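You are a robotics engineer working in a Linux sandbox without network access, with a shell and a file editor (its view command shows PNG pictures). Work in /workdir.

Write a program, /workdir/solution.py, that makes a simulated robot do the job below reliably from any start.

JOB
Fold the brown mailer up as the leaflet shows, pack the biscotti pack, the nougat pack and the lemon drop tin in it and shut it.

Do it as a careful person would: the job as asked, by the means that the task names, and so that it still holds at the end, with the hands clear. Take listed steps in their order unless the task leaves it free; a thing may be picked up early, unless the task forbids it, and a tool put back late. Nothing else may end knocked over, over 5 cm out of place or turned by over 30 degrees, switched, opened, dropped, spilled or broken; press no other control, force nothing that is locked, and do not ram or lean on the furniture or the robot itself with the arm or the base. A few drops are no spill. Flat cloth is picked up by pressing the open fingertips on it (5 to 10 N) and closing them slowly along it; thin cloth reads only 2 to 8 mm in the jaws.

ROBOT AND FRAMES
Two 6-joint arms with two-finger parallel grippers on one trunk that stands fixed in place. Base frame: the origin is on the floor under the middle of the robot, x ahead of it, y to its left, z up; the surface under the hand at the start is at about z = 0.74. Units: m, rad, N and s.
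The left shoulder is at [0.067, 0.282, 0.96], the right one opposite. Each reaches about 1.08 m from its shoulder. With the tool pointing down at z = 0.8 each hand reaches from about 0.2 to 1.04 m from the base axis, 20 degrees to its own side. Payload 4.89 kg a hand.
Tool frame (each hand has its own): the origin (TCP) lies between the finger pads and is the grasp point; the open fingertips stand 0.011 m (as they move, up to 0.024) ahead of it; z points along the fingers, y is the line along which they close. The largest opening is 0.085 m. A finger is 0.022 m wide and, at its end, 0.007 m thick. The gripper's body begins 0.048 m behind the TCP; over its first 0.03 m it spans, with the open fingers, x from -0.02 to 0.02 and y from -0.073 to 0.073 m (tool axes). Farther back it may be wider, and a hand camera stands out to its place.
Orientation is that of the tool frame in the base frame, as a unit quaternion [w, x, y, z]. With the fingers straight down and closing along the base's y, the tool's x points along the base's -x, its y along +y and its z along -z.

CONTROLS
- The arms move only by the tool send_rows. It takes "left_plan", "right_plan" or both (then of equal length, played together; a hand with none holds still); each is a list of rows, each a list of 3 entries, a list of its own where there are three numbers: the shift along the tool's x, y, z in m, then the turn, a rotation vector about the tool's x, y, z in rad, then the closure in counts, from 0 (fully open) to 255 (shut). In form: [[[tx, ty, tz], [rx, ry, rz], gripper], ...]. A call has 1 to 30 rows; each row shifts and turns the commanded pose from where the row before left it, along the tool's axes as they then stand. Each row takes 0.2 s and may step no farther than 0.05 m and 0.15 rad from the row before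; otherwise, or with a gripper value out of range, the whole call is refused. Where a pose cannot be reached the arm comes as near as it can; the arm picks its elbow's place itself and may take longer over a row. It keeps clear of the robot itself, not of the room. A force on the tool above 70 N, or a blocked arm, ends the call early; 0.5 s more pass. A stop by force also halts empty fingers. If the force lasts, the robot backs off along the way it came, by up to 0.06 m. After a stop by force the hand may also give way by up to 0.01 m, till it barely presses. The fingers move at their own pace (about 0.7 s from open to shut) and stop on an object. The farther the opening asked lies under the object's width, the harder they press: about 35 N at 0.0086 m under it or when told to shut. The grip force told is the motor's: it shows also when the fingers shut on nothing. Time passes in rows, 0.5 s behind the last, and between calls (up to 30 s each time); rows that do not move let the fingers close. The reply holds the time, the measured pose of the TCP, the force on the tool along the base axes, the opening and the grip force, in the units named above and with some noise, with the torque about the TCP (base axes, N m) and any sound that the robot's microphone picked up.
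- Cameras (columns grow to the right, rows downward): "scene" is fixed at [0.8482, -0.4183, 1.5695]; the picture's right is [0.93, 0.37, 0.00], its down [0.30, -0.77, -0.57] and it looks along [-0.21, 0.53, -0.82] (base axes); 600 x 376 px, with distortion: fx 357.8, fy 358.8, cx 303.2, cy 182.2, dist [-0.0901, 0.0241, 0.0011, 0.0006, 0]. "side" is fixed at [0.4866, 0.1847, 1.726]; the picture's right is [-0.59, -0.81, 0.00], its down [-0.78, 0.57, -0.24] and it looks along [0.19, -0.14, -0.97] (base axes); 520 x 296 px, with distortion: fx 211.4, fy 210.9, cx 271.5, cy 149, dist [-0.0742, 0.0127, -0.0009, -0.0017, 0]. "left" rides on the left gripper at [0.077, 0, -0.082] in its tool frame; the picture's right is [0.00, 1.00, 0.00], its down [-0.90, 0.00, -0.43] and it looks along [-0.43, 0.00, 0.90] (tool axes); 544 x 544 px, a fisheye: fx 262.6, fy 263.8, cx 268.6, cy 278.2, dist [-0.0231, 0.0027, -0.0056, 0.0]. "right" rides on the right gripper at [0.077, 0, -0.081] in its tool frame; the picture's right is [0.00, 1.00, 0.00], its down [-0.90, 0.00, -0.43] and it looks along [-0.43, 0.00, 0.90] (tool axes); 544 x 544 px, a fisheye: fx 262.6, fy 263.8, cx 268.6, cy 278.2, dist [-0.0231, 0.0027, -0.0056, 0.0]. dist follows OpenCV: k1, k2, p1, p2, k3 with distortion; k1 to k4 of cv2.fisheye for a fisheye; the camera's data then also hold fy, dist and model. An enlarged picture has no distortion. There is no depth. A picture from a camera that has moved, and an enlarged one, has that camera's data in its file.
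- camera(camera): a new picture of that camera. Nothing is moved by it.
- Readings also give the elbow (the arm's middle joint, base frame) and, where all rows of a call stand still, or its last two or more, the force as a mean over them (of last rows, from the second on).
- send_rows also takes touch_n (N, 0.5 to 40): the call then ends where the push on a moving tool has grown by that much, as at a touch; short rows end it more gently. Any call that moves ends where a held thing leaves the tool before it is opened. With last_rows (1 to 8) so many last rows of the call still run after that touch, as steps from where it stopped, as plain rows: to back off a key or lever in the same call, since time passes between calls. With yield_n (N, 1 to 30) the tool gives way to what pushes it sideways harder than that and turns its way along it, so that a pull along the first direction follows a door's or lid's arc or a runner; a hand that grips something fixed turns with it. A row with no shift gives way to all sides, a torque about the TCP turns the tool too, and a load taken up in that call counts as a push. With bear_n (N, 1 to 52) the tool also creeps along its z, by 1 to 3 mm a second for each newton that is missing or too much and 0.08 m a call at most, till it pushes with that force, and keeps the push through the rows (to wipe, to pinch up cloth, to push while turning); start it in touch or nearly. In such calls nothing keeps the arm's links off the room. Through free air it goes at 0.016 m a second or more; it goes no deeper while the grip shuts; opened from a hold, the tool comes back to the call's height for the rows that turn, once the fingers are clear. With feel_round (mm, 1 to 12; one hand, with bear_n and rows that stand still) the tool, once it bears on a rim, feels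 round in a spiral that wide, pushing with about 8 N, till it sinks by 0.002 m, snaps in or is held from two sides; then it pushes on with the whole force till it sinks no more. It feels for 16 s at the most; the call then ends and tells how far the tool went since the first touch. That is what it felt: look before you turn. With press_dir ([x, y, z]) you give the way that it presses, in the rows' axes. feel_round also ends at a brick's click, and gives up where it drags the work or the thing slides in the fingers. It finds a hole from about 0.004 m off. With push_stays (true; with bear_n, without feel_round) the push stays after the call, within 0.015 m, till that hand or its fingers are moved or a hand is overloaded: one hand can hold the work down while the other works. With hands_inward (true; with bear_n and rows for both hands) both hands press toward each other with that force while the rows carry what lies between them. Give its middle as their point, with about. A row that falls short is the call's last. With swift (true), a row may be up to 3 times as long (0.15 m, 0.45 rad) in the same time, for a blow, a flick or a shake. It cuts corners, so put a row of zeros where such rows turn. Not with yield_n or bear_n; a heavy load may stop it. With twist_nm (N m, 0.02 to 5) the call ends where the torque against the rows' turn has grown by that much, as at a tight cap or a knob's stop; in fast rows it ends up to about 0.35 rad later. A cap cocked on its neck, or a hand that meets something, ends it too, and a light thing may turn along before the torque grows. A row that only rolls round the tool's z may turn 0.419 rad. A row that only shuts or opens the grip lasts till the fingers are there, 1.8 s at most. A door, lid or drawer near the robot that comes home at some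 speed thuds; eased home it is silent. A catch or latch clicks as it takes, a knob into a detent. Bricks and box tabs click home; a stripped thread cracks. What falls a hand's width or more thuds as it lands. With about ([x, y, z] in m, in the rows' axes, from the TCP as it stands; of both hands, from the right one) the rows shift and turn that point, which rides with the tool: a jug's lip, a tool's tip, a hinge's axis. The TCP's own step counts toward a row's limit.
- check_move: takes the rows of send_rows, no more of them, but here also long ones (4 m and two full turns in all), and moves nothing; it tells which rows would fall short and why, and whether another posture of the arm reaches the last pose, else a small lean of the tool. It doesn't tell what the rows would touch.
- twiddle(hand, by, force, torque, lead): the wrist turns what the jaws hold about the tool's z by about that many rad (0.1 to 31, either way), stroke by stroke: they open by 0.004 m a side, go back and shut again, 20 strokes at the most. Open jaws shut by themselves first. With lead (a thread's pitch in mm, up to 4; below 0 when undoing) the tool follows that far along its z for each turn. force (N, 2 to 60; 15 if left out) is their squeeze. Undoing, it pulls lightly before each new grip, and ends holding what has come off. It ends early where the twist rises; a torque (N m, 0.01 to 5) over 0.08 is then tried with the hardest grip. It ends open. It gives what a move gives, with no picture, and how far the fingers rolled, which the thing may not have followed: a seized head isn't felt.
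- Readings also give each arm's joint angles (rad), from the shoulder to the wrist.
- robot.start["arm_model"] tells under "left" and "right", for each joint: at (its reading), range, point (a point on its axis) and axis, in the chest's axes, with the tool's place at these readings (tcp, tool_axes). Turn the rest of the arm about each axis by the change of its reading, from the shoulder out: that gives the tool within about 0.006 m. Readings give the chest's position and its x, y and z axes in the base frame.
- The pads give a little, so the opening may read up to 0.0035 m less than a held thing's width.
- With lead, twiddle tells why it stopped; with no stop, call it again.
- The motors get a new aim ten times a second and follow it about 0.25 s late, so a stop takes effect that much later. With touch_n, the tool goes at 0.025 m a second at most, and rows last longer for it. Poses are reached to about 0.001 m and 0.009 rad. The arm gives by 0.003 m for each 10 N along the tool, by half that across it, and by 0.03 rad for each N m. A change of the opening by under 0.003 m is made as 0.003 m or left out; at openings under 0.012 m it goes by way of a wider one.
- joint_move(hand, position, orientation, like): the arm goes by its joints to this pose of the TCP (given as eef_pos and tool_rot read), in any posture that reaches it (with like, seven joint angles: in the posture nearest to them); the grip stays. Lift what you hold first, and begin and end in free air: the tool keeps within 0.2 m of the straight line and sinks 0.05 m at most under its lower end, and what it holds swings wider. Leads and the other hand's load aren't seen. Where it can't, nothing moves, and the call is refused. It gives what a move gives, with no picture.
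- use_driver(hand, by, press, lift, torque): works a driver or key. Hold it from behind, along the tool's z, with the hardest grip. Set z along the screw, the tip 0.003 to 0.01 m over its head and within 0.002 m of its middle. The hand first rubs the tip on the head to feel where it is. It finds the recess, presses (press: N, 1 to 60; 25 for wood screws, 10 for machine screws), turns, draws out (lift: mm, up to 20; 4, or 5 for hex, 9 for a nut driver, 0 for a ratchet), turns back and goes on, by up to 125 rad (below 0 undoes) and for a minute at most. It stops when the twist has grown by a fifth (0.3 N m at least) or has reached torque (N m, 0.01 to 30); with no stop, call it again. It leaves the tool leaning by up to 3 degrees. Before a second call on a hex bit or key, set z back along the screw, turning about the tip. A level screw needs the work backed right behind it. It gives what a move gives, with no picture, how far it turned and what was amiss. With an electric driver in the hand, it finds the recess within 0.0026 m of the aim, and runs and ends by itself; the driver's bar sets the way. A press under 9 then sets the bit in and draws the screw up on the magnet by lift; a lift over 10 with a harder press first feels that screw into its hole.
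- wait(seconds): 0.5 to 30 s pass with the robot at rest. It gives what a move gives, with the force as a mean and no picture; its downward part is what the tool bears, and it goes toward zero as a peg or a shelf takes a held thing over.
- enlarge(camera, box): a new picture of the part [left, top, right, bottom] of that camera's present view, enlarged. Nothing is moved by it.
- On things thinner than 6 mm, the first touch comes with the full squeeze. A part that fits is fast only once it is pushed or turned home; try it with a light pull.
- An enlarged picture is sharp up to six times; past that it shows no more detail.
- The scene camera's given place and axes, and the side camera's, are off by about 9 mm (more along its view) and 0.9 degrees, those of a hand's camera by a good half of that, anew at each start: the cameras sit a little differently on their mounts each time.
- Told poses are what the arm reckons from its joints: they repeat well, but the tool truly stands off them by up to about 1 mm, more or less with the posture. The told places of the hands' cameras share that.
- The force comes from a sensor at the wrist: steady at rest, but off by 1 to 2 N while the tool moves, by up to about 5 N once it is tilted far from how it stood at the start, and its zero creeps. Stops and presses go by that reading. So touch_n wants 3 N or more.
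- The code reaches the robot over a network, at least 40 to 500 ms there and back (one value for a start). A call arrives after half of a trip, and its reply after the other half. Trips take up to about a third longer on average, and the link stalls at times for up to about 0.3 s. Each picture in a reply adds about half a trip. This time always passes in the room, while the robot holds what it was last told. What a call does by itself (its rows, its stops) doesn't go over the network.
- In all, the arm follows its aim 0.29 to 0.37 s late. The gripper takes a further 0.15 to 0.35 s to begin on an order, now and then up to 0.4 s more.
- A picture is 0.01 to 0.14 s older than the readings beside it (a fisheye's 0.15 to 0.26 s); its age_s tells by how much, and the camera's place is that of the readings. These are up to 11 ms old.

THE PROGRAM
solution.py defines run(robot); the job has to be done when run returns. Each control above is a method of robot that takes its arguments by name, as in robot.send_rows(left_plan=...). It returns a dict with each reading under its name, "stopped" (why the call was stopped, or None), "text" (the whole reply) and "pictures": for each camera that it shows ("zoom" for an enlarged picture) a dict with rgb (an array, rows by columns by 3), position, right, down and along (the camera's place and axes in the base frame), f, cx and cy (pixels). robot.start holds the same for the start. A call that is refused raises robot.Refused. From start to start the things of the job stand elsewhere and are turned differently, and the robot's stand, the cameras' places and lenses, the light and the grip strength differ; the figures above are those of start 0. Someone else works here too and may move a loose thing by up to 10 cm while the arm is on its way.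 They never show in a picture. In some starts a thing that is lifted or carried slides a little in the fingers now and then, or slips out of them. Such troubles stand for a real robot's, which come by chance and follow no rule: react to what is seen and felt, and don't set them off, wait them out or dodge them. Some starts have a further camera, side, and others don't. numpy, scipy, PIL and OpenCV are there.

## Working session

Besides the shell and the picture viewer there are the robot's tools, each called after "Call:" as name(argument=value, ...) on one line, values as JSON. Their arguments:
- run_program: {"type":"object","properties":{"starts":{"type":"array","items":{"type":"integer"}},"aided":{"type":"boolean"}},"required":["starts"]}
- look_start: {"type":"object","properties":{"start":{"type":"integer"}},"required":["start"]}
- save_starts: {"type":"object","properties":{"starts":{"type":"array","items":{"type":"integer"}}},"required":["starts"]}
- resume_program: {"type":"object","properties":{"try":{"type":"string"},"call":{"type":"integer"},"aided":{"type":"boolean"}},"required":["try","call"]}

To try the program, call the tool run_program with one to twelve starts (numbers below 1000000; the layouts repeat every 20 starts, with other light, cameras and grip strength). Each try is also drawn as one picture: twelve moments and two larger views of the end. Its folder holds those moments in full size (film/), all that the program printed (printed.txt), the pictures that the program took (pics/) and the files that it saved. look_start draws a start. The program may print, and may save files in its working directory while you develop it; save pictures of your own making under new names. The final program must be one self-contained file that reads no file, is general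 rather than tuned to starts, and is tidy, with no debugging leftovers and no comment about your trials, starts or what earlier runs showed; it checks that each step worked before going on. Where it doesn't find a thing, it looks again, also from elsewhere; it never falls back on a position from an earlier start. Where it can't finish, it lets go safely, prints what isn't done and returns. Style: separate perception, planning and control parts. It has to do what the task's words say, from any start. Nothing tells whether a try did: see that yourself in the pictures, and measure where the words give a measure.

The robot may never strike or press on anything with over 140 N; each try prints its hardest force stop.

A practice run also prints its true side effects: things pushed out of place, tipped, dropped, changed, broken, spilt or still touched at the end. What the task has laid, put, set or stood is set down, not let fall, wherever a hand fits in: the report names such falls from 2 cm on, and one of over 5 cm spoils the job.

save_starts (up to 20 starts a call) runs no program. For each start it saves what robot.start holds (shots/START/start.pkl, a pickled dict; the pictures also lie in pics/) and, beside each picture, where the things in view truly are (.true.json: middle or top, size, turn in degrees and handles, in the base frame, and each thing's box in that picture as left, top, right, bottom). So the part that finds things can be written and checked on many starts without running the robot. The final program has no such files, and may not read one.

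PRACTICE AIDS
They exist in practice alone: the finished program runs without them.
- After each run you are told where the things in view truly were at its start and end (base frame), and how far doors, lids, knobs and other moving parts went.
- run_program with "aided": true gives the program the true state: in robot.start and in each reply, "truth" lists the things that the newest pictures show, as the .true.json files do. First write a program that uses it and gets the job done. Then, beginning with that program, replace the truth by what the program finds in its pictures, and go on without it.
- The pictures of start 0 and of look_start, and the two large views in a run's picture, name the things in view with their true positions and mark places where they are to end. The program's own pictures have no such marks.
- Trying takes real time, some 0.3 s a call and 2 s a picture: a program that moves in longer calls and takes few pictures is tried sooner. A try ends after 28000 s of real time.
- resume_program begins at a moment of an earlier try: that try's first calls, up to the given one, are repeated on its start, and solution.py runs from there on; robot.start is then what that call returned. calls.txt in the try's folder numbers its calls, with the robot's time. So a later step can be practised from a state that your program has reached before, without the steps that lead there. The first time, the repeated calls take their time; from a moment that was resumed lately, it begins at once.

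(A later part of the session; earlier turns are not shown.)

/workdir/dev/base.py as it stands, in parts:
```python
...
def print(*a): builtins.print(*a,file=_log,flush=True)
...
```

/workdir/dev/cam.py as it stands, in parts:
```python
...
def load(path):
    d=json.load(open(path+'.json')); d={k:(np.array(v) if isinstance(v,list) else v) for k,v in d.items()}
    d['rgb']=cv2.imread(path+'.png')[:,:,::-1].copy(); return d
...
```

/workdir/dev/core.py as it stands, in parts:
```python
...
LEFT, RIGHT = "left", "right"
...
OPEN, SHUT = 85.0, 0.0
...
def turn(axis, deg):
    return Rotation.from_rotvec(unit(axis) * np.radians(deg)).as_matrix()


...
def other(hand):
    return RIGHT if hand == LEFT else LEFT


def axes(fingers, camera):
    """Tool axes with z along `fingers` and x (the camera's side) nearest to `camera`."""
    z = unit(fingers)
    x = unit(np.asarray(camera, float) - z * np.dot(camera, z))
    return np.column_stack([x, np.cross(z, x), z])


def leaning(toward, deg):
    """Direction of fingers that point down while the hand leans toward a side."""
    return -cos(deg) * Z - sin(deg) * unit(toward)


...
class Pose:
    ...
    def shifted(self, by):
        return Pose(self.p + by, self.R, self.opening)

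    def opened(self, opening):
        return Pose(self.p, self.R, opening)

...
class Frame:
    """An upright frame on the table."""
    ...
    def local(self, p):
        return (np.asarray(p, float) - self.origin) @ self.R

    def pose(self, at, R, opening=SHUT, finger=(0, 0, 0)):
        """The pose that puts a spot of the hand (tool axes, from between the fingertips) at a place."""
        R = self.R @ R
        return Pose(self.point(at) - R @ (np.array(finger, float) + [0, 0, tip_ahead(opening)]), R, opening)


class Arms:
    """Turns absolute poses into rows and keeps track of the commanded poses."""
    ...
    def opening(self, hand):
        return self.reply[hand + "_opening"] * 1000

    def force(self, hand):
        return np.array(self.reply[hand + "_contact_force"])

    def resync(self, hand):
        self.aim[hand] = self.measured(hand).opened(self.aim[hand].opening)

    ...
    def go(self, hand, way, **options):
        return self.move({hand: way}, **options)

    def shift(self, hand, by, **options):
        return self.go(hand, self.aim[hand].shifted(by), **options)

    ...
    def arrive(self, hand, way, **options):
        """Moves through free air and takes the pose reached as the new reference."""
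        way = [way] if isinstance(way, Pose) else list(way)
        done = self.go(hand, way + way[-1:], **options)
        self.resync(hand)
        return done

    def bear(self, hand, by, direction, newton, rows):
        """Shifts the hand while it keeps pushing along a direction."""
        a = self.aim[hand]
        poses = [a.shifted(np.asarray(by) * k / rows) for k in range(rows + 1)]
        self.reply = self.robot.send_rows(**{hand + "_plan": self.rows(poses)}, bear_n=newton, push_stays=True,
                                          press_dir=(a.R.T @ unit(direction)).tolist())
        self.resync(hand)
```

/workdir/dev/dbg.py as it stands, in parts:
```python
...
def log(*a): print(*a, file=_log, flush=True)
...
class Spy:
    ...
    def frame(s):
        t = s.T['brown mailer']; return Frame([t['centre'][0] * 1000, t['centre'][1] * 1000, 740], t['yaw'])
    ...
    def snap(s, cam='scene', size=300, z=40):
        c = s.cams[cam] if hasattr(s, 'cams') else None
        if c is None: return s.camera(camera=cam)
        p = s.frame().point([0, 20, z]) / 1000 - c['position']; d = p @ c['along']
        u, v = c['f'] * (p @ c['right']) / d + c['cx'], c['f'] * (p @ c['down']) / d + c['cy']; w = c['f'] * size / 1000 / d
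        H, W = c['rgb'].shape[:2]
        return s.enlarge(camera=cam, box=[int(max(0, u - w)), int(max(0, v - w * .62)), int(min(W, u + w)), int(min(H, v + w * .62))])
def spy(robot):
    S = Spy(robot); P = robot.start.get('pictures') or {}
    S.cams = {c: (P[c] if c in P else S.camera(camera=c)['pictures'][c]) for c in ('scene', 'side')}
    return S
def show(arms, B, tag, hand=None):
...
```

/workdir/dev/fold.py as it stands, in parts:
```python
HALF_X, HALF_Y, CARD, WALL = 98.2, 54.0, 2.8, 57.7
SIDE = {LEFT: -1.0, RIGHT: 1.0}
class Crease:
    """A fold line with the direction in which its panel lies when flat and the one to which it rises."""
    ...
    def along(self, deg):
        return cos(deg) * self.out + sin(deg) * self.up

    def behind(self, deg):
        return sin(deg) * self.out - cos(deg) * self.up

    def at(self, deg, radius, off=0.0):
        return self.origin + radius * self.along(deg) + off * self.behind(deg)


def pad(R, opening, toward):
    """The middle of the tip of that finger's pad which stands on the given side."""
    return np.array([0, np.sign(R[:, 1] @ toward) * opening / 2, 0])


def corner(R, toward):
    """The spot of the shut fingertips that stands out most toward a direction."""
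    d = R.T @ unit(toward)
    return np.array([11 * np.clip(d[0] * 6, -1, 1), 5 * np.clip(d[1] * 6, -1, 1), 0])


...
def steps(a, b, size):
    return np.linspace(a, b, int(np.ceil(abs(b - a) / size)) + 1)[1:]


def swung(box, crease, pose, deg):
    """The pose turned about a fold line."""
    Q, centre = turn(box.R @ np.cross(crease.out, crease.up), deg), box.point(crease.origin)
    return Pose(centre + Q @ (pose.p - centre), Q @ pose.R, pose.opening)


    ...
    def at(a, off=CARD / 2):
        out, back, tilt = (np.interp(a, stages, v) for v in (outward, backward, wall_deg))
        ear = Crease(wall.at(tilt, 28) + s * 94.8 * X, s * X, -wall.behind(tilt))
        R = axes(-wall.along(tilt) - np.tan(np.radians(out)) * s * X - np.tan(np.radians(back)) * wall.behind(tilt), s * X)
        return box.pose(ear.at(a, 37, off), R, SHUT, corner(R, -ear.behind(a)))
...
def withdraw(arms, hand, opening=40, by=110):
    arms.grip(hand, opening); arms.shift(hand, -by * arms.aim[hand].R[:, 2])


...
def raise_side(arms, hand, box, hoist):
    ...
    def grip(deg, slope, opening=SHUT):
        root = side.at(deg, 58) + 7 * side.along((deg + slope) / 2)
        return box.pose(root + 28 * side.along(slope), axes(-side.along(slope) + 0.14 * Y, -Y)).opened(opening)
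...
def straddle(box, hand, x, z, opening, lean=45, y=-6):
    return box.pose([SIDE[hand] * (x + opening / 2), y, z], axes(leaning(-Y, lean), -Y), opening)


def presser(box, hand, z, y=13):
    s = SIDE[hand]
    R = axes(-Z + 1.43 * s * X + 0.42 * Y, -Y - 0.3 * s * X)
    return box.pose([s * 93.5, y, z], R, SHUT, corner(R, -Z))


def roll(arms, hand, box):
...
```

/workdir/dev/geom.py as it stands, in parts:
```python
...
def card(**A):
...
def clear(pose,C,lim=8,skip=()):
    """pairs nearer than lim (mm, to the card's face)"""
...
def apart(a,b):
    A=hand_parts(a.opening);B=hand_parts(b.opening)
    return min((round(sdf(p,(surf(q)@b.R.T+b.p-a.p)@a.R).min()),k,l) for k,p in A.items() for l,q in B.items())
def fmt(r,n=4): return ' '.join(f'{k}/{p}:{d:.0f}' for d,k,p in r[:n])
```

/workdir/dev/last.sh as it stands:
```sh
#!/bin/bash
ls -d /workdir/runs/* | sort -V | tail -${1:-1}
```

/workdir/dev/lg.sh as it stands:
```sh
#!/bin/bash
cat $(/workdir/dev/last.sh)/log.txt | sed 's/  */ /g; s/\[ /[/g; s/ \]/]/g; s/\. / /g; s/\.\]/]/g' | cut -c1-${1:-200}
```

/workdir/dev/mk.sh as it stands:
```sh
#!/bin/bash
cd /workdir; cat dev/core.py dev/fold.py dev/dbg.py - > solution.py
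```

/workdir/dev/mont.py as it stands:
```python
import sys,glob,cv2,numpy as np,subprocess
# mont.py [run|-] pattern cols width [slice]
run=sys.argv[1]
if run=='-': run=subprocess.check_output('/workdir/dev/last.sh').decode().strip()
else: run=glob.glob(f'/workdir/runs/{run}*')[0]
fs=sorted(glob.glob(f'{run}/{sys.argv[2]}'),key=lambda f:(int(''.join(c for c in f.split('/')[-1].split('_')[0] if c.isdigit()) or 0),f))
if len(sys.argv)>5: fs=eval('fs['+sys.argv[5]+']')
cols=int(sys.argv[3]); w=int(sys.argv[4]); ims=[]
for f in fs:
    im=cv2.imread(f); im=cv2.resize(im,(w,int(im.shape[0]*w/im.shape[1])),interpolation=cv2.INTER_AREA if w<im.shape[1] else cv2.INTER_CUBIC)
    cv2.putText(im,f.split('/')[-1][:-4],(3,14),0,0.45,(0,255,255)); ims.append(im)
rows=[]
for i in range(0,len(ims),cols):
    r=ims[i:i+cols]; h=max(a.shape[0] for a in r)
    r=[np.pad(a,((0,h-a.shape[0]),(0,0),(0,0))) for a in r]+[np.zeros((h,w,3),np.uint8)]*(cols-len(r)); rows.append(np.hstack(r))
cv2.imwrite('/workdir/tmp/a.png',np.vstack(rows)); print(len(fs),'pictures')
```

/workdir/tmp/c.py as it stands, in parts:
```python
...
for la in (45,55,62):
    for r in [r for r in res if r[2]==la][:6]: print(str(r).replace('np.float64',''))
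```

View /workdir/tmp/a.png

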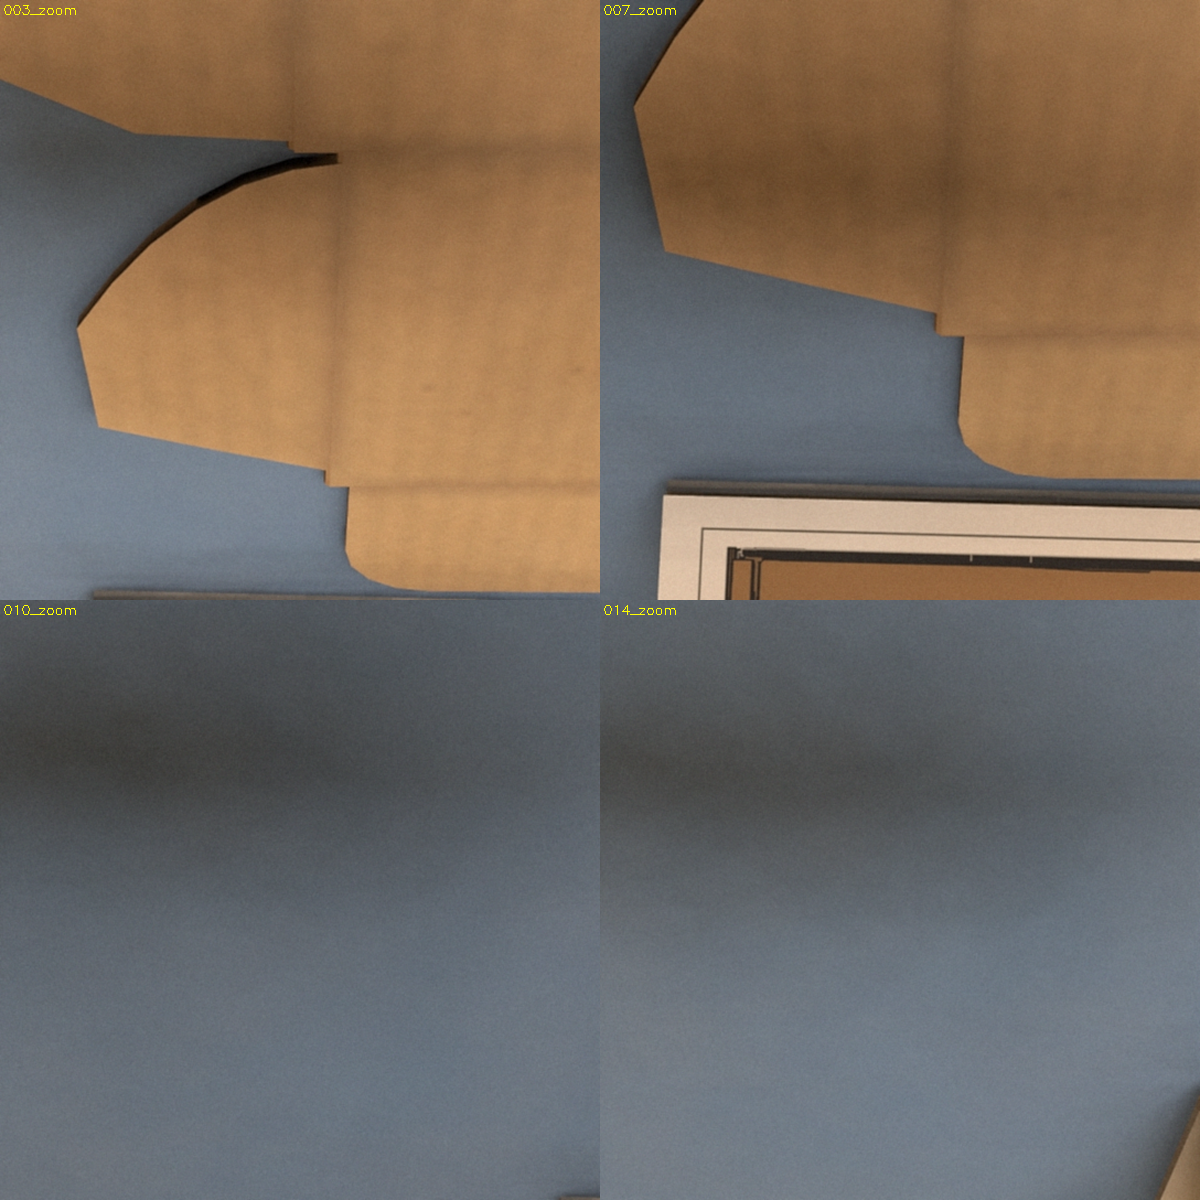

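Call:
run_program(starts=[18], aided=true)

```text
start 18: the program ran to its end; ended at 13 s after 12 calls; force stops 0; side effects: none; picture: runs/038_start18/film.png
truly, at the start (base frame, m): brown mailer middle [0.635, -0.072, 0.741], turned -94.0 degrees; biscotti pack middle [0.548, 0.277, 0.751], turned -170.0 degrees; brown mailer inside top [0.639, -0.072, 0.743], turned -94.0 degrees; nougat pack middle [0.763, 0.211, 0.749], turned 21.0 degrees; lemon drop tin middle [0.506, -0.341, 0.75], turned -153.0 degrees; brown mailer left inner wall middle [0.648, 0.119, 0.741], turned to 0.0 degrees (shut 90.0, open 0.0); brown mailer left wall top middle [0.646, 0.088, 0.741], turned to 0.0 degrees (shut 90.0, open 0.0); brown mailer right front ear middle [0.545, -0.185, 0.741], turned to -0.0 degrees (shut 90.0, open 0.0); brown mailer left front ear middle [0.561, 0.052, 0.741], turned to -0.0 degrees (shut 90.0, open 0.0); brown mailer left outer wall middle [0.643, 0.055, 0.741], turned to -0.0 degrees (shut 90.0, open 0.0); brown mailer right outer wall middle [0.626, -0.199, 0.741], turned to -0.0 degrees (shut 90.0, open 0.0); brown mailer right wall top middle [0.624, -0.231, 0.741], turned to 0.0 degrees (shut 90.0, open 0.0); brown mailer front wall middle [0.552, -0.066, 0.741], turned to 0.0 degrees (shut 90.0, open 0.0); brown mailer right inner wall middle [0.622, -0.263, 0.741], turned to 0.0 degrees (shut 90.0, open 0.0); brown mailer left back ear middle [0.724, 0.041, 0.741], turned to 0.0 degrees (shut 90.0, open 0.0); brown mailer right back ear middle [0.708, -0.196, 0.741], turned to 0.0 degrees (shut 90.0, open 0.0)
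truly, at the end (base frame, m): brown mailer middle [0.635, -0.072, 0.741], turned -94.0 degrees; biscotti pack middle [0.548, 0.277, 0.751], turned -170.0 degrees; brown mailer inside top [0.639, -0.072, 0.743], turned -94.0 degrees; nougat pack middle [0.763, 0.211, 0.749], turned 21.0 degrees; lemon drop tin middle [0.506, -0.341, 0.75], turned -153.0 degrees; brown mailer right inner wall middle [0.622, -0.263, 0.741], turned to 0.0 degrees (shut 90.0, open 0.0); brown mailer right wall top middle [0.624, -0.231, 0.741], turned to 0.0 degrees (shut 90.0, open 0.0); brown mailer right back ear middle [0.708, -0.196, 0.741], turned to 0.0 degrees (shut 90.0, open 0.0); brown mailer right outer wall middle [0.626, -0.199, 0.741], turned to -0.0 degrees (shut 90.0, open 0.0); brown mailer right lid wing middle [0.792, -0.191, 0.741], turned to 0.0 degrees (shut 90.0, open 0.0); brown mailer right front ear middle [0.545, -0.185, 0.741], turned to -0.0 degrees (shut 90.0, open 0.0); brown mailer back wall middle [0.718, -0.078, 0.741], turned to -0.0 degrees (shut 90.0, open 0.0); brown mailer lid middle [0.799, -0.083, 0.741], turned to -0.0 degrees (shut 90.0, open 0.0); brown mailer front wall middle [0.552, -0.066, 0.741], turned to 0.0 degrees (shut 90.0, open 0.0); brown mailer tuck flap middle [0.876, -0.088, 0.741], turned to -0.0 degrees (shut 90.0, open 0.0); brown mailer left inner wall middle [0.648, 0.119, 0.741], turned to 0.0 degrees (shut 90.0, open 0.0)
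truly, parts that move: brown mailer left inner wall turns from 90 (shut) to 0 (open) degrees: 0 at the start, 0 to 0 on the way, 0 at the end; brown mailer left wall top turns from 90 (shut) to 0 (open) degrees: 0 at the start, 0 to 0 on the way, 0 at the end; brown mailer right front ear turns from 90 (shut) to 0 (open) degrees: -0 at the start, -0 to -0 on the way, -0 at the end; brown mailer left front ear turns from 90 (shut) to 0 (open) degrees: -0 at the start, -0 to -0 on the way, -0 at the end; brown mailer left outer wall turns from 90 (shut) to 0 (open) degrees: -0 at the start, -0 to -0 on the way, -0 at the end; brown mailer right outer wall turns from 90 (shut) to 0 (open) degrees: -0 at the start, -0 to -0 on the way, -0 at the end; brown mailer right wall top turns from 90 (shut) to 0 (open) degrees: 0 at the start, 0 to 0 on the way, 0 at the end; brown mailer front wall turns from 90 (shut) to 0 (open) degrees: 0 at the start, 0 to 0 on the way, 0 at the end
```

```bash
cd /workdir; python3 dev/mont.py - 'pics/*zoom.png' 2 600; cat $(dev/last.sh)/pics/*zoom.json | head -30 | tr -d ' \n'
```

```text
4 pictures
{"position":[0.6005,-0.1635,0.8897],"right":[0.0712,0.9975,0.0007],"down":[0.9975,-0.0712,0.002],"along":[0.0019,0.0005,-1.0],"f":1145.6,"cx":274.7,"cy":272.7,"age_s":0.193}{"position":[0.6577,-0.1666,0.8892],"right":[0.0707,0.9975,-0.0046],"down":[0.9975,-0.0707,-0.0037],"along":[-0.0041,-0.0044,-1.0],"f":1145.6,"cx":274.7,"cy":272.7,"age_s":0.202}{"position":[0.5929,-0.2824,0.8902],"right":[0.0709,0.9975,-0.0015],"down":[0.9975,-0.0709,-0.0018],"along":[-0.002,-0.0014,-1.0],"f":1145.6,"cx":274.7,"cy":272.7,"age_s":0.205}{"position":[0.6486,-0.2857,0.8899],"right":[0.0708,0.9975,-0.0014],"down":[0.9975,-0.0708,-0.002],"along":[-0.002,-0.0013,-1.0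],"f":1145.6,"cx":274.7,"cy":272.7,"age_s":0.204}
```

View /workdir/tmp/a.png

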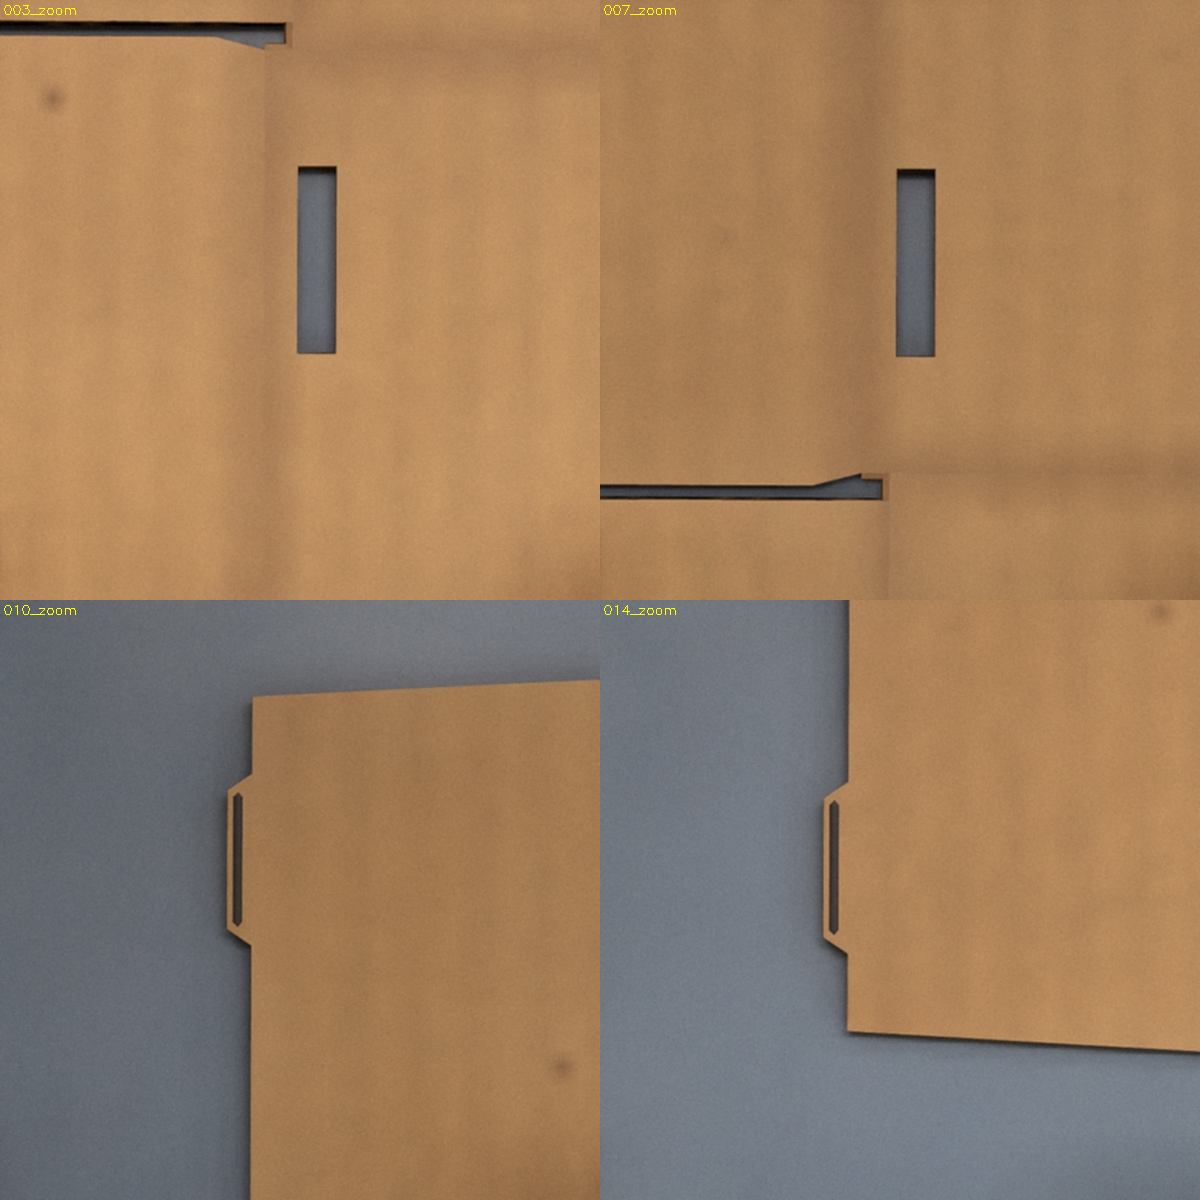

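```bash
cd /workdir; dev/mk.sh <<'E'
def run(robot):
    S = spy(robot); A = Arms(S); S.camera(camera='scene'); B = B2 = S.frame(); A.aim[RIGHT].opening = 6
    fine = lambda: log('   w', A.opening(RIGHT), A.reply['right_finger_force'], [round(S.T[k]['now'], 1) for k in ('right outer wall', 'right wall top', 'right inner wall', 'front wall', 'back wall')])
    for n in (20, 35, 50):
        A.bear(LEFT, np.zeros(3), -Z, n, 8); show(A, B, f'n{n}', LEFT); fine()
    for w in (13, 20):
        A.grip(RIGHT, w); show(A, B, f'w{w}', LEFT); fine()
    S.snap()
    A.shift(LEFT, 35 * Z, step=5); show(A, B, 'off', LEFT); A.grip(RIGHT, 30); show(A, B, 'open', RIGHT); S.snap()
E
```

```text
(no output)
```

Call:
resume_program(try="runs/034_start18", call=113, aided=true)

```text
start 18: the program ran to its end; ended at 257 s after 12 calls; force stops 0; side effects: none; picture: runs/039_start18/film.png
truly, at the start (base frame, m): brown mailer middle [0.635, -0.072, 0.741], turned -94.0 degrees; biscotti pack middle [0.548, 0.277, 0.751], turned -170.0 degrees; brown mailer inside top [0.639, -0.072, 0.743], turned -94.0 degrees; nougat pack middle [0.763, 0.211, 0.749], turned 21.0 degrees; lemon drop tin middle [0.506, -0.341, 0.75], turned -153.0 degrees; brown mailer left inner wall middle [0.648, 0.119, 0.741], turned to 0.0 degrees (shut 90.0, open 0.0); brown mailer left wall top middle [0.646, 0.088, 0.741], turned to 0.0 degrees (shut 90.0, open 0.0); brown mailer right front ear middle [0.545, -0.185, 0.741], turned to -0.0 degrees (shut 90.0, open 0.0); brown mailer left front ear middle [0.561, 0.052, 0.741], turned to -0.0 degrees (shut 90.0, open 0.0); brown mailer left outer wall middle [0.643, 0.055, 0.741], turned to -0.0 degrees (shut 90.0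, open 0.0); brown mailer right outer wall middle [0.626, -0.199, 0.741], turned to -0.0 degrees (shut 90.0, open 0.0); brown mailer right wall top middle [0.624, -0.231, 0.741], turned to 0.0 degrees (shut 90.0, open 0.0); brown mailer front wall middle [0.552, -0.066, 0.741], turned to 0.0 degrees (shut 90.0, open 0.0); brown mailer right inner wall middle [0.622, -0.263, 0.741], turned to 0.0 degrees (shut 90.0, open 0.0); brown mailer left back ear middle [0.724, 0.041, 0.741], turned to 0.0 degrees (shut 90.0, open 0.0); brown mailer right back ear middle [0.708, -0.196, 0.741], turned to 0.0 degrees (shut 90.0, open 0.0)
truly, at the end (base frame, m): brown mailer middle [0.569, -0.064, 0.742], turned -90.0 degrees; biscotti pack middle [0.548, 0.277, 0.751], turned -170.0 degrees; brown mailer inside top [0.573, -0.064, 0.743], turned -90.0 degrees; nougat pack middle [0.763, 0.211, 0.749], turned 21.0 degrees; lemon drop tin middle [0.506, -0.341, 0.75], turned -153.0 degrees; brown mailer right wall top middle [0.57, -0.16, 0.799], turned to 94.9 degrees (shut 90.0, open 0.0); brown mailer right inner wall middle [0.57, -0.156, 0.77], turned to 85.5 degrees (shut 90.0, open 0.0); brown mailer right outer wall middle [0.57, -0.163, 0.771], turned to 89.6 degrees (shut 90.0, open 0.0); brown mailer right front ear middle [0.538, -0.16, 0.77], turned to 89.5 degrees (shut 90.0, open 0.0); brown mailer right back ear middle [0.602, -0.159, 0.77], turned to 89.4 degrees (shut 90.0, open 0.0); brown mailer right lid wing middle [0.629, -0.172, 0.852], turned to 0.0 degrees (shut 90.0, open 0.0); brown mailer lid middle [0.629, -0.064, 0.852], turned to 1.0 degrees (shut 90.0, open 0.0); brown mailer front wall middle [0.514, -0.065, 0.77], turned to 87.4 degrees (shut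 90.0, open 0.0); brown mailer back wall middle [0.625, -0.064, 0.771], turned to 86.9 degrees (shut 90.0, open 0.0); brown mailer tuck flap middle [0.631, -0.064, 0.93], turned to -0.1 degrees (shut 90.0, open 0.0); brown mailer left back ear middle [0.601, 0.035, 0.77], turned to 80.3 degrees (shut 90.0, open 0.0)
truly, parts that move: brown mailer left inner wall turns from 90 (shut) to 0 (open) degrees: 0 at the start, 0 to 0 on the way, 0 at the end; brown mailer left wall top turns from 90 (shut) to 0 (open) degrees: 0 at the start, 0 to 0 on the way, 0 at the end; brown mailer right front ear turns from 90 (shut) to 0 (open) degrees: -0 at the start, -0 to 90 on the way, 89.5 at the end; brown mailer left front ear turns from 90 (shut) to 0 (open) degrees: -0 at the start, -0 to -0 on the way, -0 at the end; brown mailer left outer wall turns from 90 (shut) to 0 (open) degrees: -0 at the start, -0 to -0 on the way, -0 at the end; brown mailer right outer wall turns from 90 (shut) to 0 (open) degrees: -0 at the start, -0 to 90 on the way, 89.6 at the end; brown mailer right wall top turns from 90 (shut) to 0 (open) degrees: 0 at the start, 0 to 94.9 on the way, 94.9 at the end; brown mailer front wall turns from 90 (shut) to 0 (open) degrees: 0 at the start, 0 to 87.4 on the way, 87.4 at the end
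```

```bash
cd /workdir; dev/lg.sh 260
```

```text
 4 n20 L[96 23.1 67.2] w0 F[-0.2 -2.3 20] RF[3.9 0.1 -1.7] box[0 0] 0 | b=82 f=82 LbE=80 RbE=90 RfE=90 Rin=111 Rout=90 Rtop=69
 w 9.1 10.1 [90.0, 69.4, 110.6, 82.1, 82.1]
 5 n35 L[95.7 23.1 66.4] w0 F[-3.9 -3 34.8] RF[3.8 0.7 -2] box[0 0] 0 | b=82 f=82 LbE=80 RbE=90 RfE=90 Rin=105 Rout=90 Rtop=75
 w 9.6 11.2 [90.0, 75.0, 105.2, 82.4, 82.4]
 NOTE 6 heard: click, click
 6 n50 L[95.3 23.2 65.3] w0 F[-4 -2.8 48.4] RF[3.8 1.3 -1.9] box[0 0] 0 | b=83 f=83 LbE=80 RbE=90 RfE=90 Rin=94 Rout=90 Rtop=86
 w 9.6 11.0 [90.0, 86.3, 94.2, 83.4, 83.4]
 7 w13 L[95.1 23.2 64.5] w0 F[-3.6 -2.4 47.7] RF[0.4 -2.6 -1.1] box[0 0] 0 | b=84 f=84 LbE=80 RbE=90 RfE=90 Rin=88 Rout=90 Rtop=93
 w 12.8 0.2 [89.9, 92.7, 87.8, 84.5, 84.5]
 8 w20 L[95.1 23.2 64.3] w0 F[-3.1 -2.5 47.1] RF[0.7 -2.5 -1.2] box[0 0] 0 | b=85 f=87 LbE=80 RbE=90 RfE=90 Rin=86 Rout=90 Rtop=95
 w 20.0 0.0 [89.9, 94.6, 85.8, 86.6, 85.1]
 10 off L[97.7 23.4 76.1] w0 F[-0 -1.2 0.3] RF[0.6 -2.6 -1.1] box[5 1] -1 | b=87 f=87 LbE=80 RbE=89 RfE=90 Rin=86 Rout=90 Rtop=95
 11 open R[95.3 3 33.6] w30 F[-0.1 -3 -1] LF[0.2 -1.4 0.1] box[5 1] -1 | b=87 f=87 LbE=80 RbE=89 RfE=90 Rin=86 Rout=90 Rtop=95
```

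```bash
cd /workdir
python3 - <<'E'
import json,glob
for s in range(20):
    T={}
    for f in glob.glob(f'shots/{s}/pics/*.true.json'):
        for t in json.load(open(f))['things']: T[t['name']]=t
    print(s,[ (n[:6],T[n]['size'],T[n].get('foot_top_z')) for n in ('brown mailer','biscotti pack','nougat pack','lemon drop tin') if n in T] if s in (0,1,7,13) else len({json.dumps(T[n]['size']) for n in T if 'size' in T[n]}), T['brown mailer']['foot_top_z'], T['brown mailer']['size'])
E
cat > tmp/w.py <<'E'
exec(open('dev/geom.py').read()); exec(open('dev/fold.py').read())
B=Frame([0,0,0],0)
LID=Crease([0,55.5,59.1],Z,-Y)
def top_grip(box,hand,deg,radius,opening=SHUT,x=30,lean=20):
    s=SIDE[hand]
    return swung(box,LID,box.pose(LID.at(0,radius)+s*x*X,axes(leaning(s*X,lean),s*X)),deg).opened(opening)
def wing_pose(box,hand,e,out,fwd,off=1.4):
    s=SIDE[hand]; wing=Crease(LID.at(0,66)+s*86.9*X,s*X,-Y)
    R=axes(-Z-np.tan(np.radians(out))*s*X+np.tan(np.radians(fwd))*Y,s*X)
    return box.pose(wing.at(e,37,off),R,SHUT,corner(R,-wing.behind(e)))
base=dict(f=88,b=88.5,lid=1.5,fE=90,bE=90,out=90,top=95,**{'in':86})
H=top_grip(B,LEFT,0,92)
print('holder',fmt(clear(H,card(**base,LW=80),12,skip=[('tip','lid'),('tip','tuck')]),8))
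for e in (0,30,60,90,115,135,148):
    C=card(**base,RW=e); res=[]
    for out in (15,30,45,60):
        for fwd in (-30,-15,0,15,30,45,55):
            p=wing_pose(B,RIGHT,e,out,fwd); c=clear(p,C,30,skip=[('tip','RW')]); t=clear(p,{'RW':C['RW']},30)
            res.append((min(c[0][0] if c else 30,apart(p,H)[0]),out,fwd,c[0][1:] if c else '',t[0][0]))
    print(e,[r for r in sorted(res,reverse=True) if r[4]>-1.5][:5])
E
python3 tmp/w.py | sed 's/np.float64//g'
```

```text
0 [('brown ', [0.196, 0.108, 0.003], [0.74, 0.743]), ('biscot', [0.115, 0.038, 0.022], [0.74, 0.762]), ('nougat', [0.115, 0.03, 0.018], [0.74, 0.758]), ('lemon ', [0.046, 0.046, 0.021], [0.74, 0.761])] [0.74, 0.743] [0.196, 0.108, 0.003]
1 [('brown ', [0.196, 0.108, 0.003], [0.74, 0.743]), ('biscot', [0.115, 0.038, 0.022], [0.74, 0.762]), ('nougat', [0.115, 0.03, 0.018], [0.74, 0.758]), ('lemon ', [0.046, 0.046, 0.021], [0.74, 0.761])] [0.74, 0.743] [0.196, 0.108, 0.003]
2 5 [0.74, 0.743] [0.196, 0.108, 0.003]
3 5 [0.74, 0.743] [0.196, 0.108, 0.003]
4 5 [0.74, 0.743] [0.196, 0.108, 0.003]
5 5 [0.74, 0.743] [0.196, 0.108, 0.003]
6 6 [0.74, 0.743] [0.196, 0.108, 0.003]
7 [('brown ', [0.196, 0.108, 0.003], [0.74, 0.743]), ('biscot', [0.115, 0.038, 0.022], [0.74, 0.762]), ('nougat', [0.115, 0.03, 0.018], [0.74, 0.758]), ('lemon ', [0.046, 0.046, 0.021], [0.74, 0.761])] [0.74, 0.743] [0.196, 0.108, 0.003]
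8 5 [0.74, 0.743] [0.196, 0.108, 0.003]
9 5 [0.74, 0.743] [0.196, 0.108, 0.003]
10 5 [0.74, 0.743] [0.196, 0.108, 0.003]
11 5 [0.74, 0.743] [0.196, 0.108, 0.003]
12 5 [0.74, 0.743] [0.196, 0.108, 0.003]
13 [('brown ', [0.196, 0.108, 0.003], [0.74, 0.743]), ('biscot', [0.115, 0.038, 0.022], [0.74, 0.762]), ('nougat', [0.115, 0.03, 0.018], [0.74, 0.758]), ('lemon ', [0.046, 0.046, 0.021], [0.74, 0.761])] [0.74, 0.743] [0.196, 0.108, 0.003]
14 5 [0.74, 0.743] [0.196, 0.108, 0.003]
15 5 [0.74, 0.743] [0.196, 0.108, 0.003]
16 5 [0.74, 0.743] [0.196, 0.108, 0.003]
17 5 [0.74, 0.743] [0.196, 0.108, 0.003]
18 5 [0.74, 0.743] [0.196, 0.108, 0.003]
19 5 [0.74, 0.743] [0.196, 0.108, 0.003]
holder fing+/tuck:-1 fing-/tuck:-1 inner+/tuck:1 inner-/tuck:1 fing+/lid:11 fing-/lid:11
0 [((13.7), 15, -30, ('fing+', 'RW'), (-1.4)), ((13.6), 30, -30, ('fing+', 'RW'), (-0.3)), ((12.0), 45, -30, ('fing+', 'RW'), (-0.2)), ((11.3), 60, -30, ('fing+', 'RW'), (-0.2)), ((9.7), 30, -15, ('fing+', 'RW'), (-1.3))]
30 [((17.1), 60, -30, ('fing+', 'RW'), (-1.1)), ((17.0), 45, -30, ('fing+', 'RW'), (-1.1)), ((16.9), 30, -30, ('fing+', 'RW'), (-0.9)), ((15.3), 15, -30, ('fing+', 'RW'), (-0.4)), ((15.0), 60, 0, ('fing+', 'RW'), (-0.7))]
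60 [((23.5), 60, -30, ('fing+', 'RW'), (-0.3)), ((22.3), 60, -15, ('fing+', 'RW'), (-0.2)), ((21.4), 45, -30, ('fing+', 'RW'), (-0.0)), ((21.0), 60, 0, ('fing+', 'RW'), (-0.1)), ((19.8), 60, 15, ('fing+', 'RW'), (-0.1))]
90 [((25.2), 60, 0, ('fing+', 'RW'), (0.0)), ((25.1), 60, 15, ('fing+', 'RW'), (0.0)), ((25.0), 60, -15, ('fing+', 'RW'), (0.0)), ((24.4), 60, -30, ('fing-', 'RW'), (0.1)), ((24.3), 60, 30, ('tip-', 'lid'), (0.1))]
115 [((23.2), 60, 15, ('fing-', 'RW'), (-0.5)), ((22.2), 45, 45, ('fing-', 'RW'), (-0.0)), ((22.1), 60, 0, ('fing-', 'RW'), (-0.6)), ((22.0), 45, 55, ('fing-', 'RW'), (0.1)), ((21.9), 60, 30, ('tip-', 'lid'), (-0.3))]
135 [((19.8), 15, 55, ('fing-', 'RW'), (0.0)), ((19.0), 30, 55, ('tip-', 'lid'), (0.0)), ((18.6), 30, 45, ('tip-', 'lid'), (-0.2)), ((18.3), 15, 45, ('fing-', 'RW'), (-0.1)), ((17.7), 30, 30, ('fing-', 'RW'), (-0.5))]
148 [((16.8), 60, 45, ('tip-', 'lid'), (-0.7)), ((16.4), 60, 55, ('tip-', 'lid'), (-0.5)), ((15.6), 15, 55, ('tip-', 'lid'), (-0.0)), ((15.1), 15, 45, ('tip-', 'lid'), (-0.2)), ((14.7), 15, 30, ('outer-', 'tuck'), (-0.6))]
```

```bash
cd /workdir; cat >> dev/fold.py <<'E'


def clicked(arms):
    return "click" in arms.reply["text"]


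def lock(arms, hand, box):
    helper, s = other(hand), SIDE[hand]
    arms.go(hand, straddle(box, hand, 91.7, 33, 6, 45, 3)); show(arms, box, 'clamp', hand)
    if clicked(arms): return
    withdraw(arms, helper, 50, 90)
    p = presser(box, hand, 72)
    arms.go(helper, [arms.aim[helper].shifted(box.R @ [0, -70, 20]), p.shifted(box.R @ [-s * 130, -20, 80]), p.shifted(box.R @ [-s * 40, -5, 20])], step=25)
    arms.arrive(helper, p); arms.go(helper, presser(box, hand, 62), step=3)
    for n in (15, 30, 42, 52):
        arms.bear(helper, np.zeros(3), -Z, n, 8); show(arms, box, f'n{n}', helper)
        if clicked(arms): break
    arms.shift(helper, 35 * Z, step=8); arms.resync(helper); arms.shift(helper, box.R @ [-s * 150, -20, 80]); show(arms, box, 'off', helper)


LID = Crease([0, 55.5, 59.1], Z, -Y)


def tuck_crease(lid):
    return Crease(LID.at(lid, 104.7), LID.along(lid), -LID.behind(lid))


def top_grip(box, hand, lid, radius=92, opening=SHUT):
    s = SIDE[hand]
    return swung(box, LID, box.pose(LID.at(0, radius) + s * 30 * X, axes(leaning(s * X, 20), s * X)), lid).opened(opening)


def grip_top(arms, hand, box, lid, radius=92):
    g = top_grip(box, hand, lid, radius, 50)
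    arms.arrive(hand, [g.shifted(-130 * g.R[:, 2]), g.shifted(-85 * g.R[:, 2])])
    arms.go(hand, g, step=20); arms.grip(hand, SHUT)


def push_wing(arms, hand, box, lid, to=138, wait=2):
    s = SIDE[hand]
    wing = Crease(LID.at(0, 66) + s * 86.9 * X, s * X, -Y)
    def at(a, off=CARD / 2):
        out, fwd = (np.interp(a, [0, 45, 90, 115, 140], v) for v in ([40, 40, 40, 35, 30], [-12, -5, 10, 25, 35]))
        R = axes(-Z - np.tan(np.radians(out)) * s * X + np.tan(np.radians(fwd)) * Y, s * X)
        return swung(box, LID, box.pose(wing.at(a, 37, off), R, SHUT, corner(R, -wing.behind(a))), lid)
    start = at(0, 20)
    arms.go(hand, [start.shifted(-90 * start.R[:, 2] + 40 * Z), start.shifted(-50 * start.R[:, 2]), start], step=25)
    arms.go(hand, [at(e) for e in steps(0, to, 10)]); show(arms, box, 'wing', hand)
    arms.robot.wait(seconds=wait)
    last = at(70, 22)
    arms.go(hand, [at(e) for e in steps(to, 70, 14)] + [last, last.shifted(-80 * last.R[:, 2])]); show(arms, box, 'wingfree', hand)


def hold_rim(arms, hand, box, newton=18):
    s = SIDE[hand]
    R = axes(leaning(s * X, 18), s * X)
    at = lambda x, z: box.pose([s * x, 5, z], R, SHUT, [-4, 0, 0])
    arms.arrive(hand, [at(190, 150), at(135, 75), at(99.6, 68)])
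    arms.go(hand, at(99.6, 61.5), step=3); arms.bear(hand, np.zeros(3), -Z, newton, 5)


def fold_tuck(arms, hand, box, lid, to=122):
    g = top_grip(box, hand, lid, 104.7 + 17)
    arms.grip(hand, 20); arms.go(hand, g.opened(20), step=15); arms.grip(hand, SHUT); show(arms, box, 'tuckpinch', hand)
    arms.go(hand, [swung(box, tuck_crease(lid), g, t) for t in steps(0, to, 7)]); show(arms, box, 'tuck', hand)
    arms.robot.wait(seconds=6)
    arms.go(hand, [swung(box, tuck_crease(lid), g, t) for t in steps(to, 75, 7)])
    withdraw(arms, hand, 40, 60); show(arms, box, 'tuckfree', hand)


def over_lid(box, hand, lid, lean, opening, off=CARD / 2, radius=70):
    R = axes(leaning(-Y, lean), SIDE[hand] * X)
    return box.pose(LID.at(lid, radius, off), R, opening, pad(R, opening, Y))


def close_lid(arms, hand, box, lid):
    at = lambda *a, **k: over_lid(box, hand, *a, **k)
    start = at(lid, -10, OPEN, 12)
    arms.arrive(hand, [start.shifted(130 * Z), start.shifted(70 * Z)]); arms.go(hand, start, step=15)
    for a, b in ((lid, 20), (20, 35), (35, 48)):
        arms.go(hand, [at(d, np.interp(d, [0, 48], [-10, 14]), OPEN) for d in steps(a, b, 4)]); show(arms, box, f'lid{b}', hand)
    for d, w in ((48, 60), (48, 44), (55, 44), (62, 44), (67, 44)):
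        arms.go(hand, at(d, d - 35, w), step=3); show(arms, box, f'lid{d} {w}', hand)
    arms.robot.snap()
    arms.go(hand, at(68, 20, OPEN), step=5); show(arms, box, 'open', hand)
    for d in (75, 82, 87, 90, 92):
        arms.go(hand, at(d, 20 if d < 80 else 5, OPEN), step=3); show(arms, box, f'lid{d}', hand)


def pack(arms, hand, box, name, width, height, spot, camera):
    t = arms.robot.T[name]; p = np.array([*t['centre'][:2], 0.74]) * 1000
    d = turn(Z, t['yaw']) @ X if 'pack' in name else -X
    d = d * np.sign(d @ [-1, -SIDE[hand], 0])
    thing = Frame(p, 0); g = thing.pose([0, 0, 8], axes(-Z, d), width).opened(width + 25)
    arms.arrive(hand, [g.shifted(190 * Z), g.shifted(50 * Z)]); arms.go(hand, g, step=15)
    arms.grip(hand, width + 3); arms.grip(hand, width - 2); log('   grip', name, arms.opening(hand), arms.reply[hand + '_finger_force'])
    f0 = arms.force(hand); arms.shift(hand, 150 * Z); arms.robot.wait(seconds=0.6); log('   weight', arms.force(hand) - f0, arms.opening(hand))
    put = box.pose([spot[0], spot[1], spot[2] + 8.5], axes(-Z, camera), width).opened(width - 2)
    arms.arrive(hand, [put.shifted(130 * Z), put.shifted(70 * Z)]); arms.go(hand, put, step=12); show(arms, box, 'put', hand)
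    arms.grip(hand, width + 6); arms.shift(hand, 150 * Z, step=25); show(arms, box, 'packed', hand); log('   at', box.local(np.array(arms.robot.T[name]['centre']) * 1000))
E
cat > tmp/w.py <<'E'
exec(open('dev/geom.py').read()); exec(open('dev/fold.py').read())
B=Frame([0,0,0],0)
base=dict(f=87.5,b=88.5,fE=90,bE=90,out=90,top=95,**{'in':86})
R=axes(leaning(X,18),X); H=B.pose([99.6,5,61],R,SHUT,[-4,0,0])
for lid,t,w,lean,W in ((-20,72,85,-10,78),(0,72,85,-10,78),(20,72,85,0,80),(35,72,85,8,86),(48,72,85,14,88),(48,108,44,13,88),(55,108,44,20,88),(62,108,44,27,88),(67,108,44,32,88),(68,100,85,20,88),(82,92,85,5,88),(90,88,85,5,88)):
    C=card(**base,lid=lid+1.5,tuck=t,W=W); p=over_lid(B,LEFT,lid,lean,w)
    print(lid,t,w,fmt(clear(p,C,7),6),'| H',fmt(clear(H,C,7,skip=[('tip','Rout'),('tip','Rtop'),('tip','RfE'),('tip','RbE')]),3),apart(p,H))
g=top_grip(B,LEFT,-20,121.7)
for t in (0,60,100,122):
    C=card(**base,lid=-18.5,tuck=t,W=78); p=swung(B,tuck_crease(-20),g,t); print('tuck',t,fmt(clear(p,C,14,skip=[('tip','tuck')]),6),apart(p,H))
C=card(**base,lid=-18.5)
for y in (-8,-3,2):
    p=B.pose([-22,y,11.3],axes(-Z,-X),38).opened(44); print('bis',y,fmt(clear(p,C,10),6))
for x in (45,52,59):
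    p=B.pose([x,25,11.3],axes(-Z,-Y),46).opened(52); print('tin',x,fmt(clear(p,C,10),6))
    p=B.pose([x,0,11.3],axes(-Z,X),46).opened(52); print('tinY',x,fmt(clear(p,C,10),6))
E
python3 tmp/w.py | sed 's/np.float64//g'
```

```text
-20 72 85 tip+/lid:-5 fing+/lid:-4 fing+/tuck:-4 tip+/tuck:-4 inner+/lid:3 inner+/tuck:3 | H tip+/Rin:3 tip-/Rin:3 (35, 'plug', 'plug')
0 72 85 tip+/lid:0 fing+/lid:6 fing+/tuck:6 tip+/tuck:6 | H inner-/RW:-0 tip+/Rin:3 tip-/Rin:3 (32, 'plug', 'plug')
20 72 85 tip+/lid:1 | H tip-/RW:2 inner+/RW:2 tip+/RW:2 (29, 'plug', 'plug')
35 72 85 tip+/lid:1 | H tip+/RW:2 tip-/RW:2 tip+/Rin:3 (26, 'plug', 'plug')
48 72 85 tip+/lid:1 | H tip+/Rin:3 tip-/Rin:3 tip+/RW:3 (39, 'plug', 'plug')
48 108 44 tip-/tuck:0 tip+/lid:1 | H tip+/Rin:3 tip-/Rin:3 tip+/RW:3 (28, 'plug', 'plug')
55 108 44 tip-/tuck:0 tip+/lid:1 | H tip+/Rin:3 tip-/Rin:3 tip+/RW:4 (40, 'plug', 'plug')
62 108 44 tip-/tuck:0 tip+/lid:1 | H tip+/Rin:3 tip-/Rin:3 tip-/RW:4 (53, 'plug', 'plug')
67 108 44 tip-/tuck:0 tip+/lid:1 tip-/f:4 | H tip+/Rin:3 tip-/Rin:3 tip+/RW:4 (64, 'plug', 'plug')
68 100 85 tip+/lid:1 | H tip+/Rin:3 tip-/Rin:3 tip+/RW:4 (61, 'plug', 'plug')
82 92 85 tip+/lid:0 | H tip+/Rin:3 tip-/Rin:3 tip+/RW:4 (41, 'plug', 'plug')
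90 88 85 tip+/lid:0 | H tip+/Rin:3 tip-/Rin:3 tip+/RW:6 (43, 'plug', 'plug')
tuck 0 fing+/tuck:-2 fing-/tuck:-2 inner+/tuck:1 inner-/tuck:1 tip+/lid:12 tip-/lid:12 (122, 'tip-', 'plug')
tuck 60 fing+/tuck:-2 fing-/tuck:-2 inner+/tuck:1 inner-/tuck:1 tip+/lid:12 tip-/lid:12 (108, 'inner-', 'plug')
tuck 100 fing+/tuck:-2 fing-/tuck:-2 inner+/tuck:1 inner-/tuck:1 tip-/lid:10 tip+/lid:12 (99, 'plug', 'plug')
tuck 122 fing+/tuck:-2 fing-/tuck:-2 inner+/tuck:1 inner-/tuck:1 tip-/lid:6 tip+/lid:10 (111, 'inner+', 'plug')
bis -8 fing-/f:-3 outer-/f:-2 fing+/b:9 fing+/lid:9 tip+/base:9 tip-/base:9
bis -3 fing-/f:0 outer-/f:0 fing+/b:4 fing+/lid:4 outer+/b:5 outer+/lid:5
bis 2 fing+/b:0 fing+/lid:0 outer+/b:0 outer+/lid:0 knuck+/lid:4 fing-/f:4
tin 45 fing-/Rin:-7 fing-/Rtop:-7 plug/lid:-6 fing-/Rout:-2 fing-/RbE:-2 outer-/Rout:-2
tinY 45 outer-/b:-2 outer-/lid:-2 fing-/lid:-1 fing-/b:-1 outer+/f:-1 fing+/f:-0
tin 52 fing-/Rout:-7 fing-/Rtop:-7 plug/lid:-6 fing-/RbE:-6 fing-/Rin:-6 inner-/Rin:-1
tinY 52 outer-/b:-2 outer-/lid:-2 fing-/lid:-1 fing-/b:-1 outer+/f:-1 fing+/f:-0
tin 59 fing-/RbE:-6 plug/lid:-6 fing-/Rout:-6 inner-/Rin:-6 inner-/Rtop:-6 fing-/Rin:-6
tinY 59 outer-/b:-2 outer-/lid:-2 fing-/lid:-1 fing-/b:-1 outer+/f:-1 fing+/f:-0
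```

```bash
cd /workdir; python3 - <<'E'
s=open('dev/fold.py').read()
s=s.replace("R = axes(leaning(s * X, 18), s * X)\n    at = lambda x, z: box.pose([s * x, 5, z]","R = axes(leaning(s * X, 22), s * X)\n    at = lambda x, z: box.pose([s * x, -15, z]")
s=s.replace("start = at(lid, -10, OPEN, 12)","start = at(lid, lid, OPEN, 12)").replace("np.interp(d, [0, 48], [-10, 14])","np.interp(d, [-20, 0, 48], [-20, -5, 14])")
s=s.replace("g = thing.pose([0, 0, 8], axes","g = thing.pose([0, 0, height - 10], axes").replace("spot[2] + 8.5]","spot[2] + height - 10 + 2]")
open('dev/fold.py','w').write(s)
E
dev/mk.sh <<'E'
def run(robot):
    S = spy(robot); A = Arms(S); B = S.frame(); A.aim[LEFT].opening = 0
    roll(A, RIGHT, B); lock(A, RIGHT, B); B = S.frame()
    raise_side(A, LEFT, B, [0, 0, 46]); B = S.frame(); S.snap()
    roll(A, LEFT, B); lock(A, LEFT, B); S.snap(); B = S.frame()
    assert S.T['left wall top']['now'] > 80
    if A.aim[RIGHT].opening < 20: withdraw(A, RIGHT, 30, 90); A.shift(RIGHT, 150 * Z)
    grip_top(A, RIGHT, B, 0); show(A, B, 'top', RIGHT)
    A.go(RIGHT, [top_grip(B, RIGHT, d) for d in steps(0, -42, 6)]); S.wait(seconds=4); show(A, B, 'back', RIGHT)
    A.go(RIGHT, [top_grip(B, RIGHT, d) for d in steps(-42, -20, 6)]); withdraw(A, RIGHT, 40, 100); show(A, B, 'lidfree', RIGHT)
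    withdraw(A, LEFT, 30, 90); A.shift(LEFT, B.R @ [-100, 0, 120]); S.snap(); show(A, B, 'free', LEFT)
E
```

```text
(no output)
```

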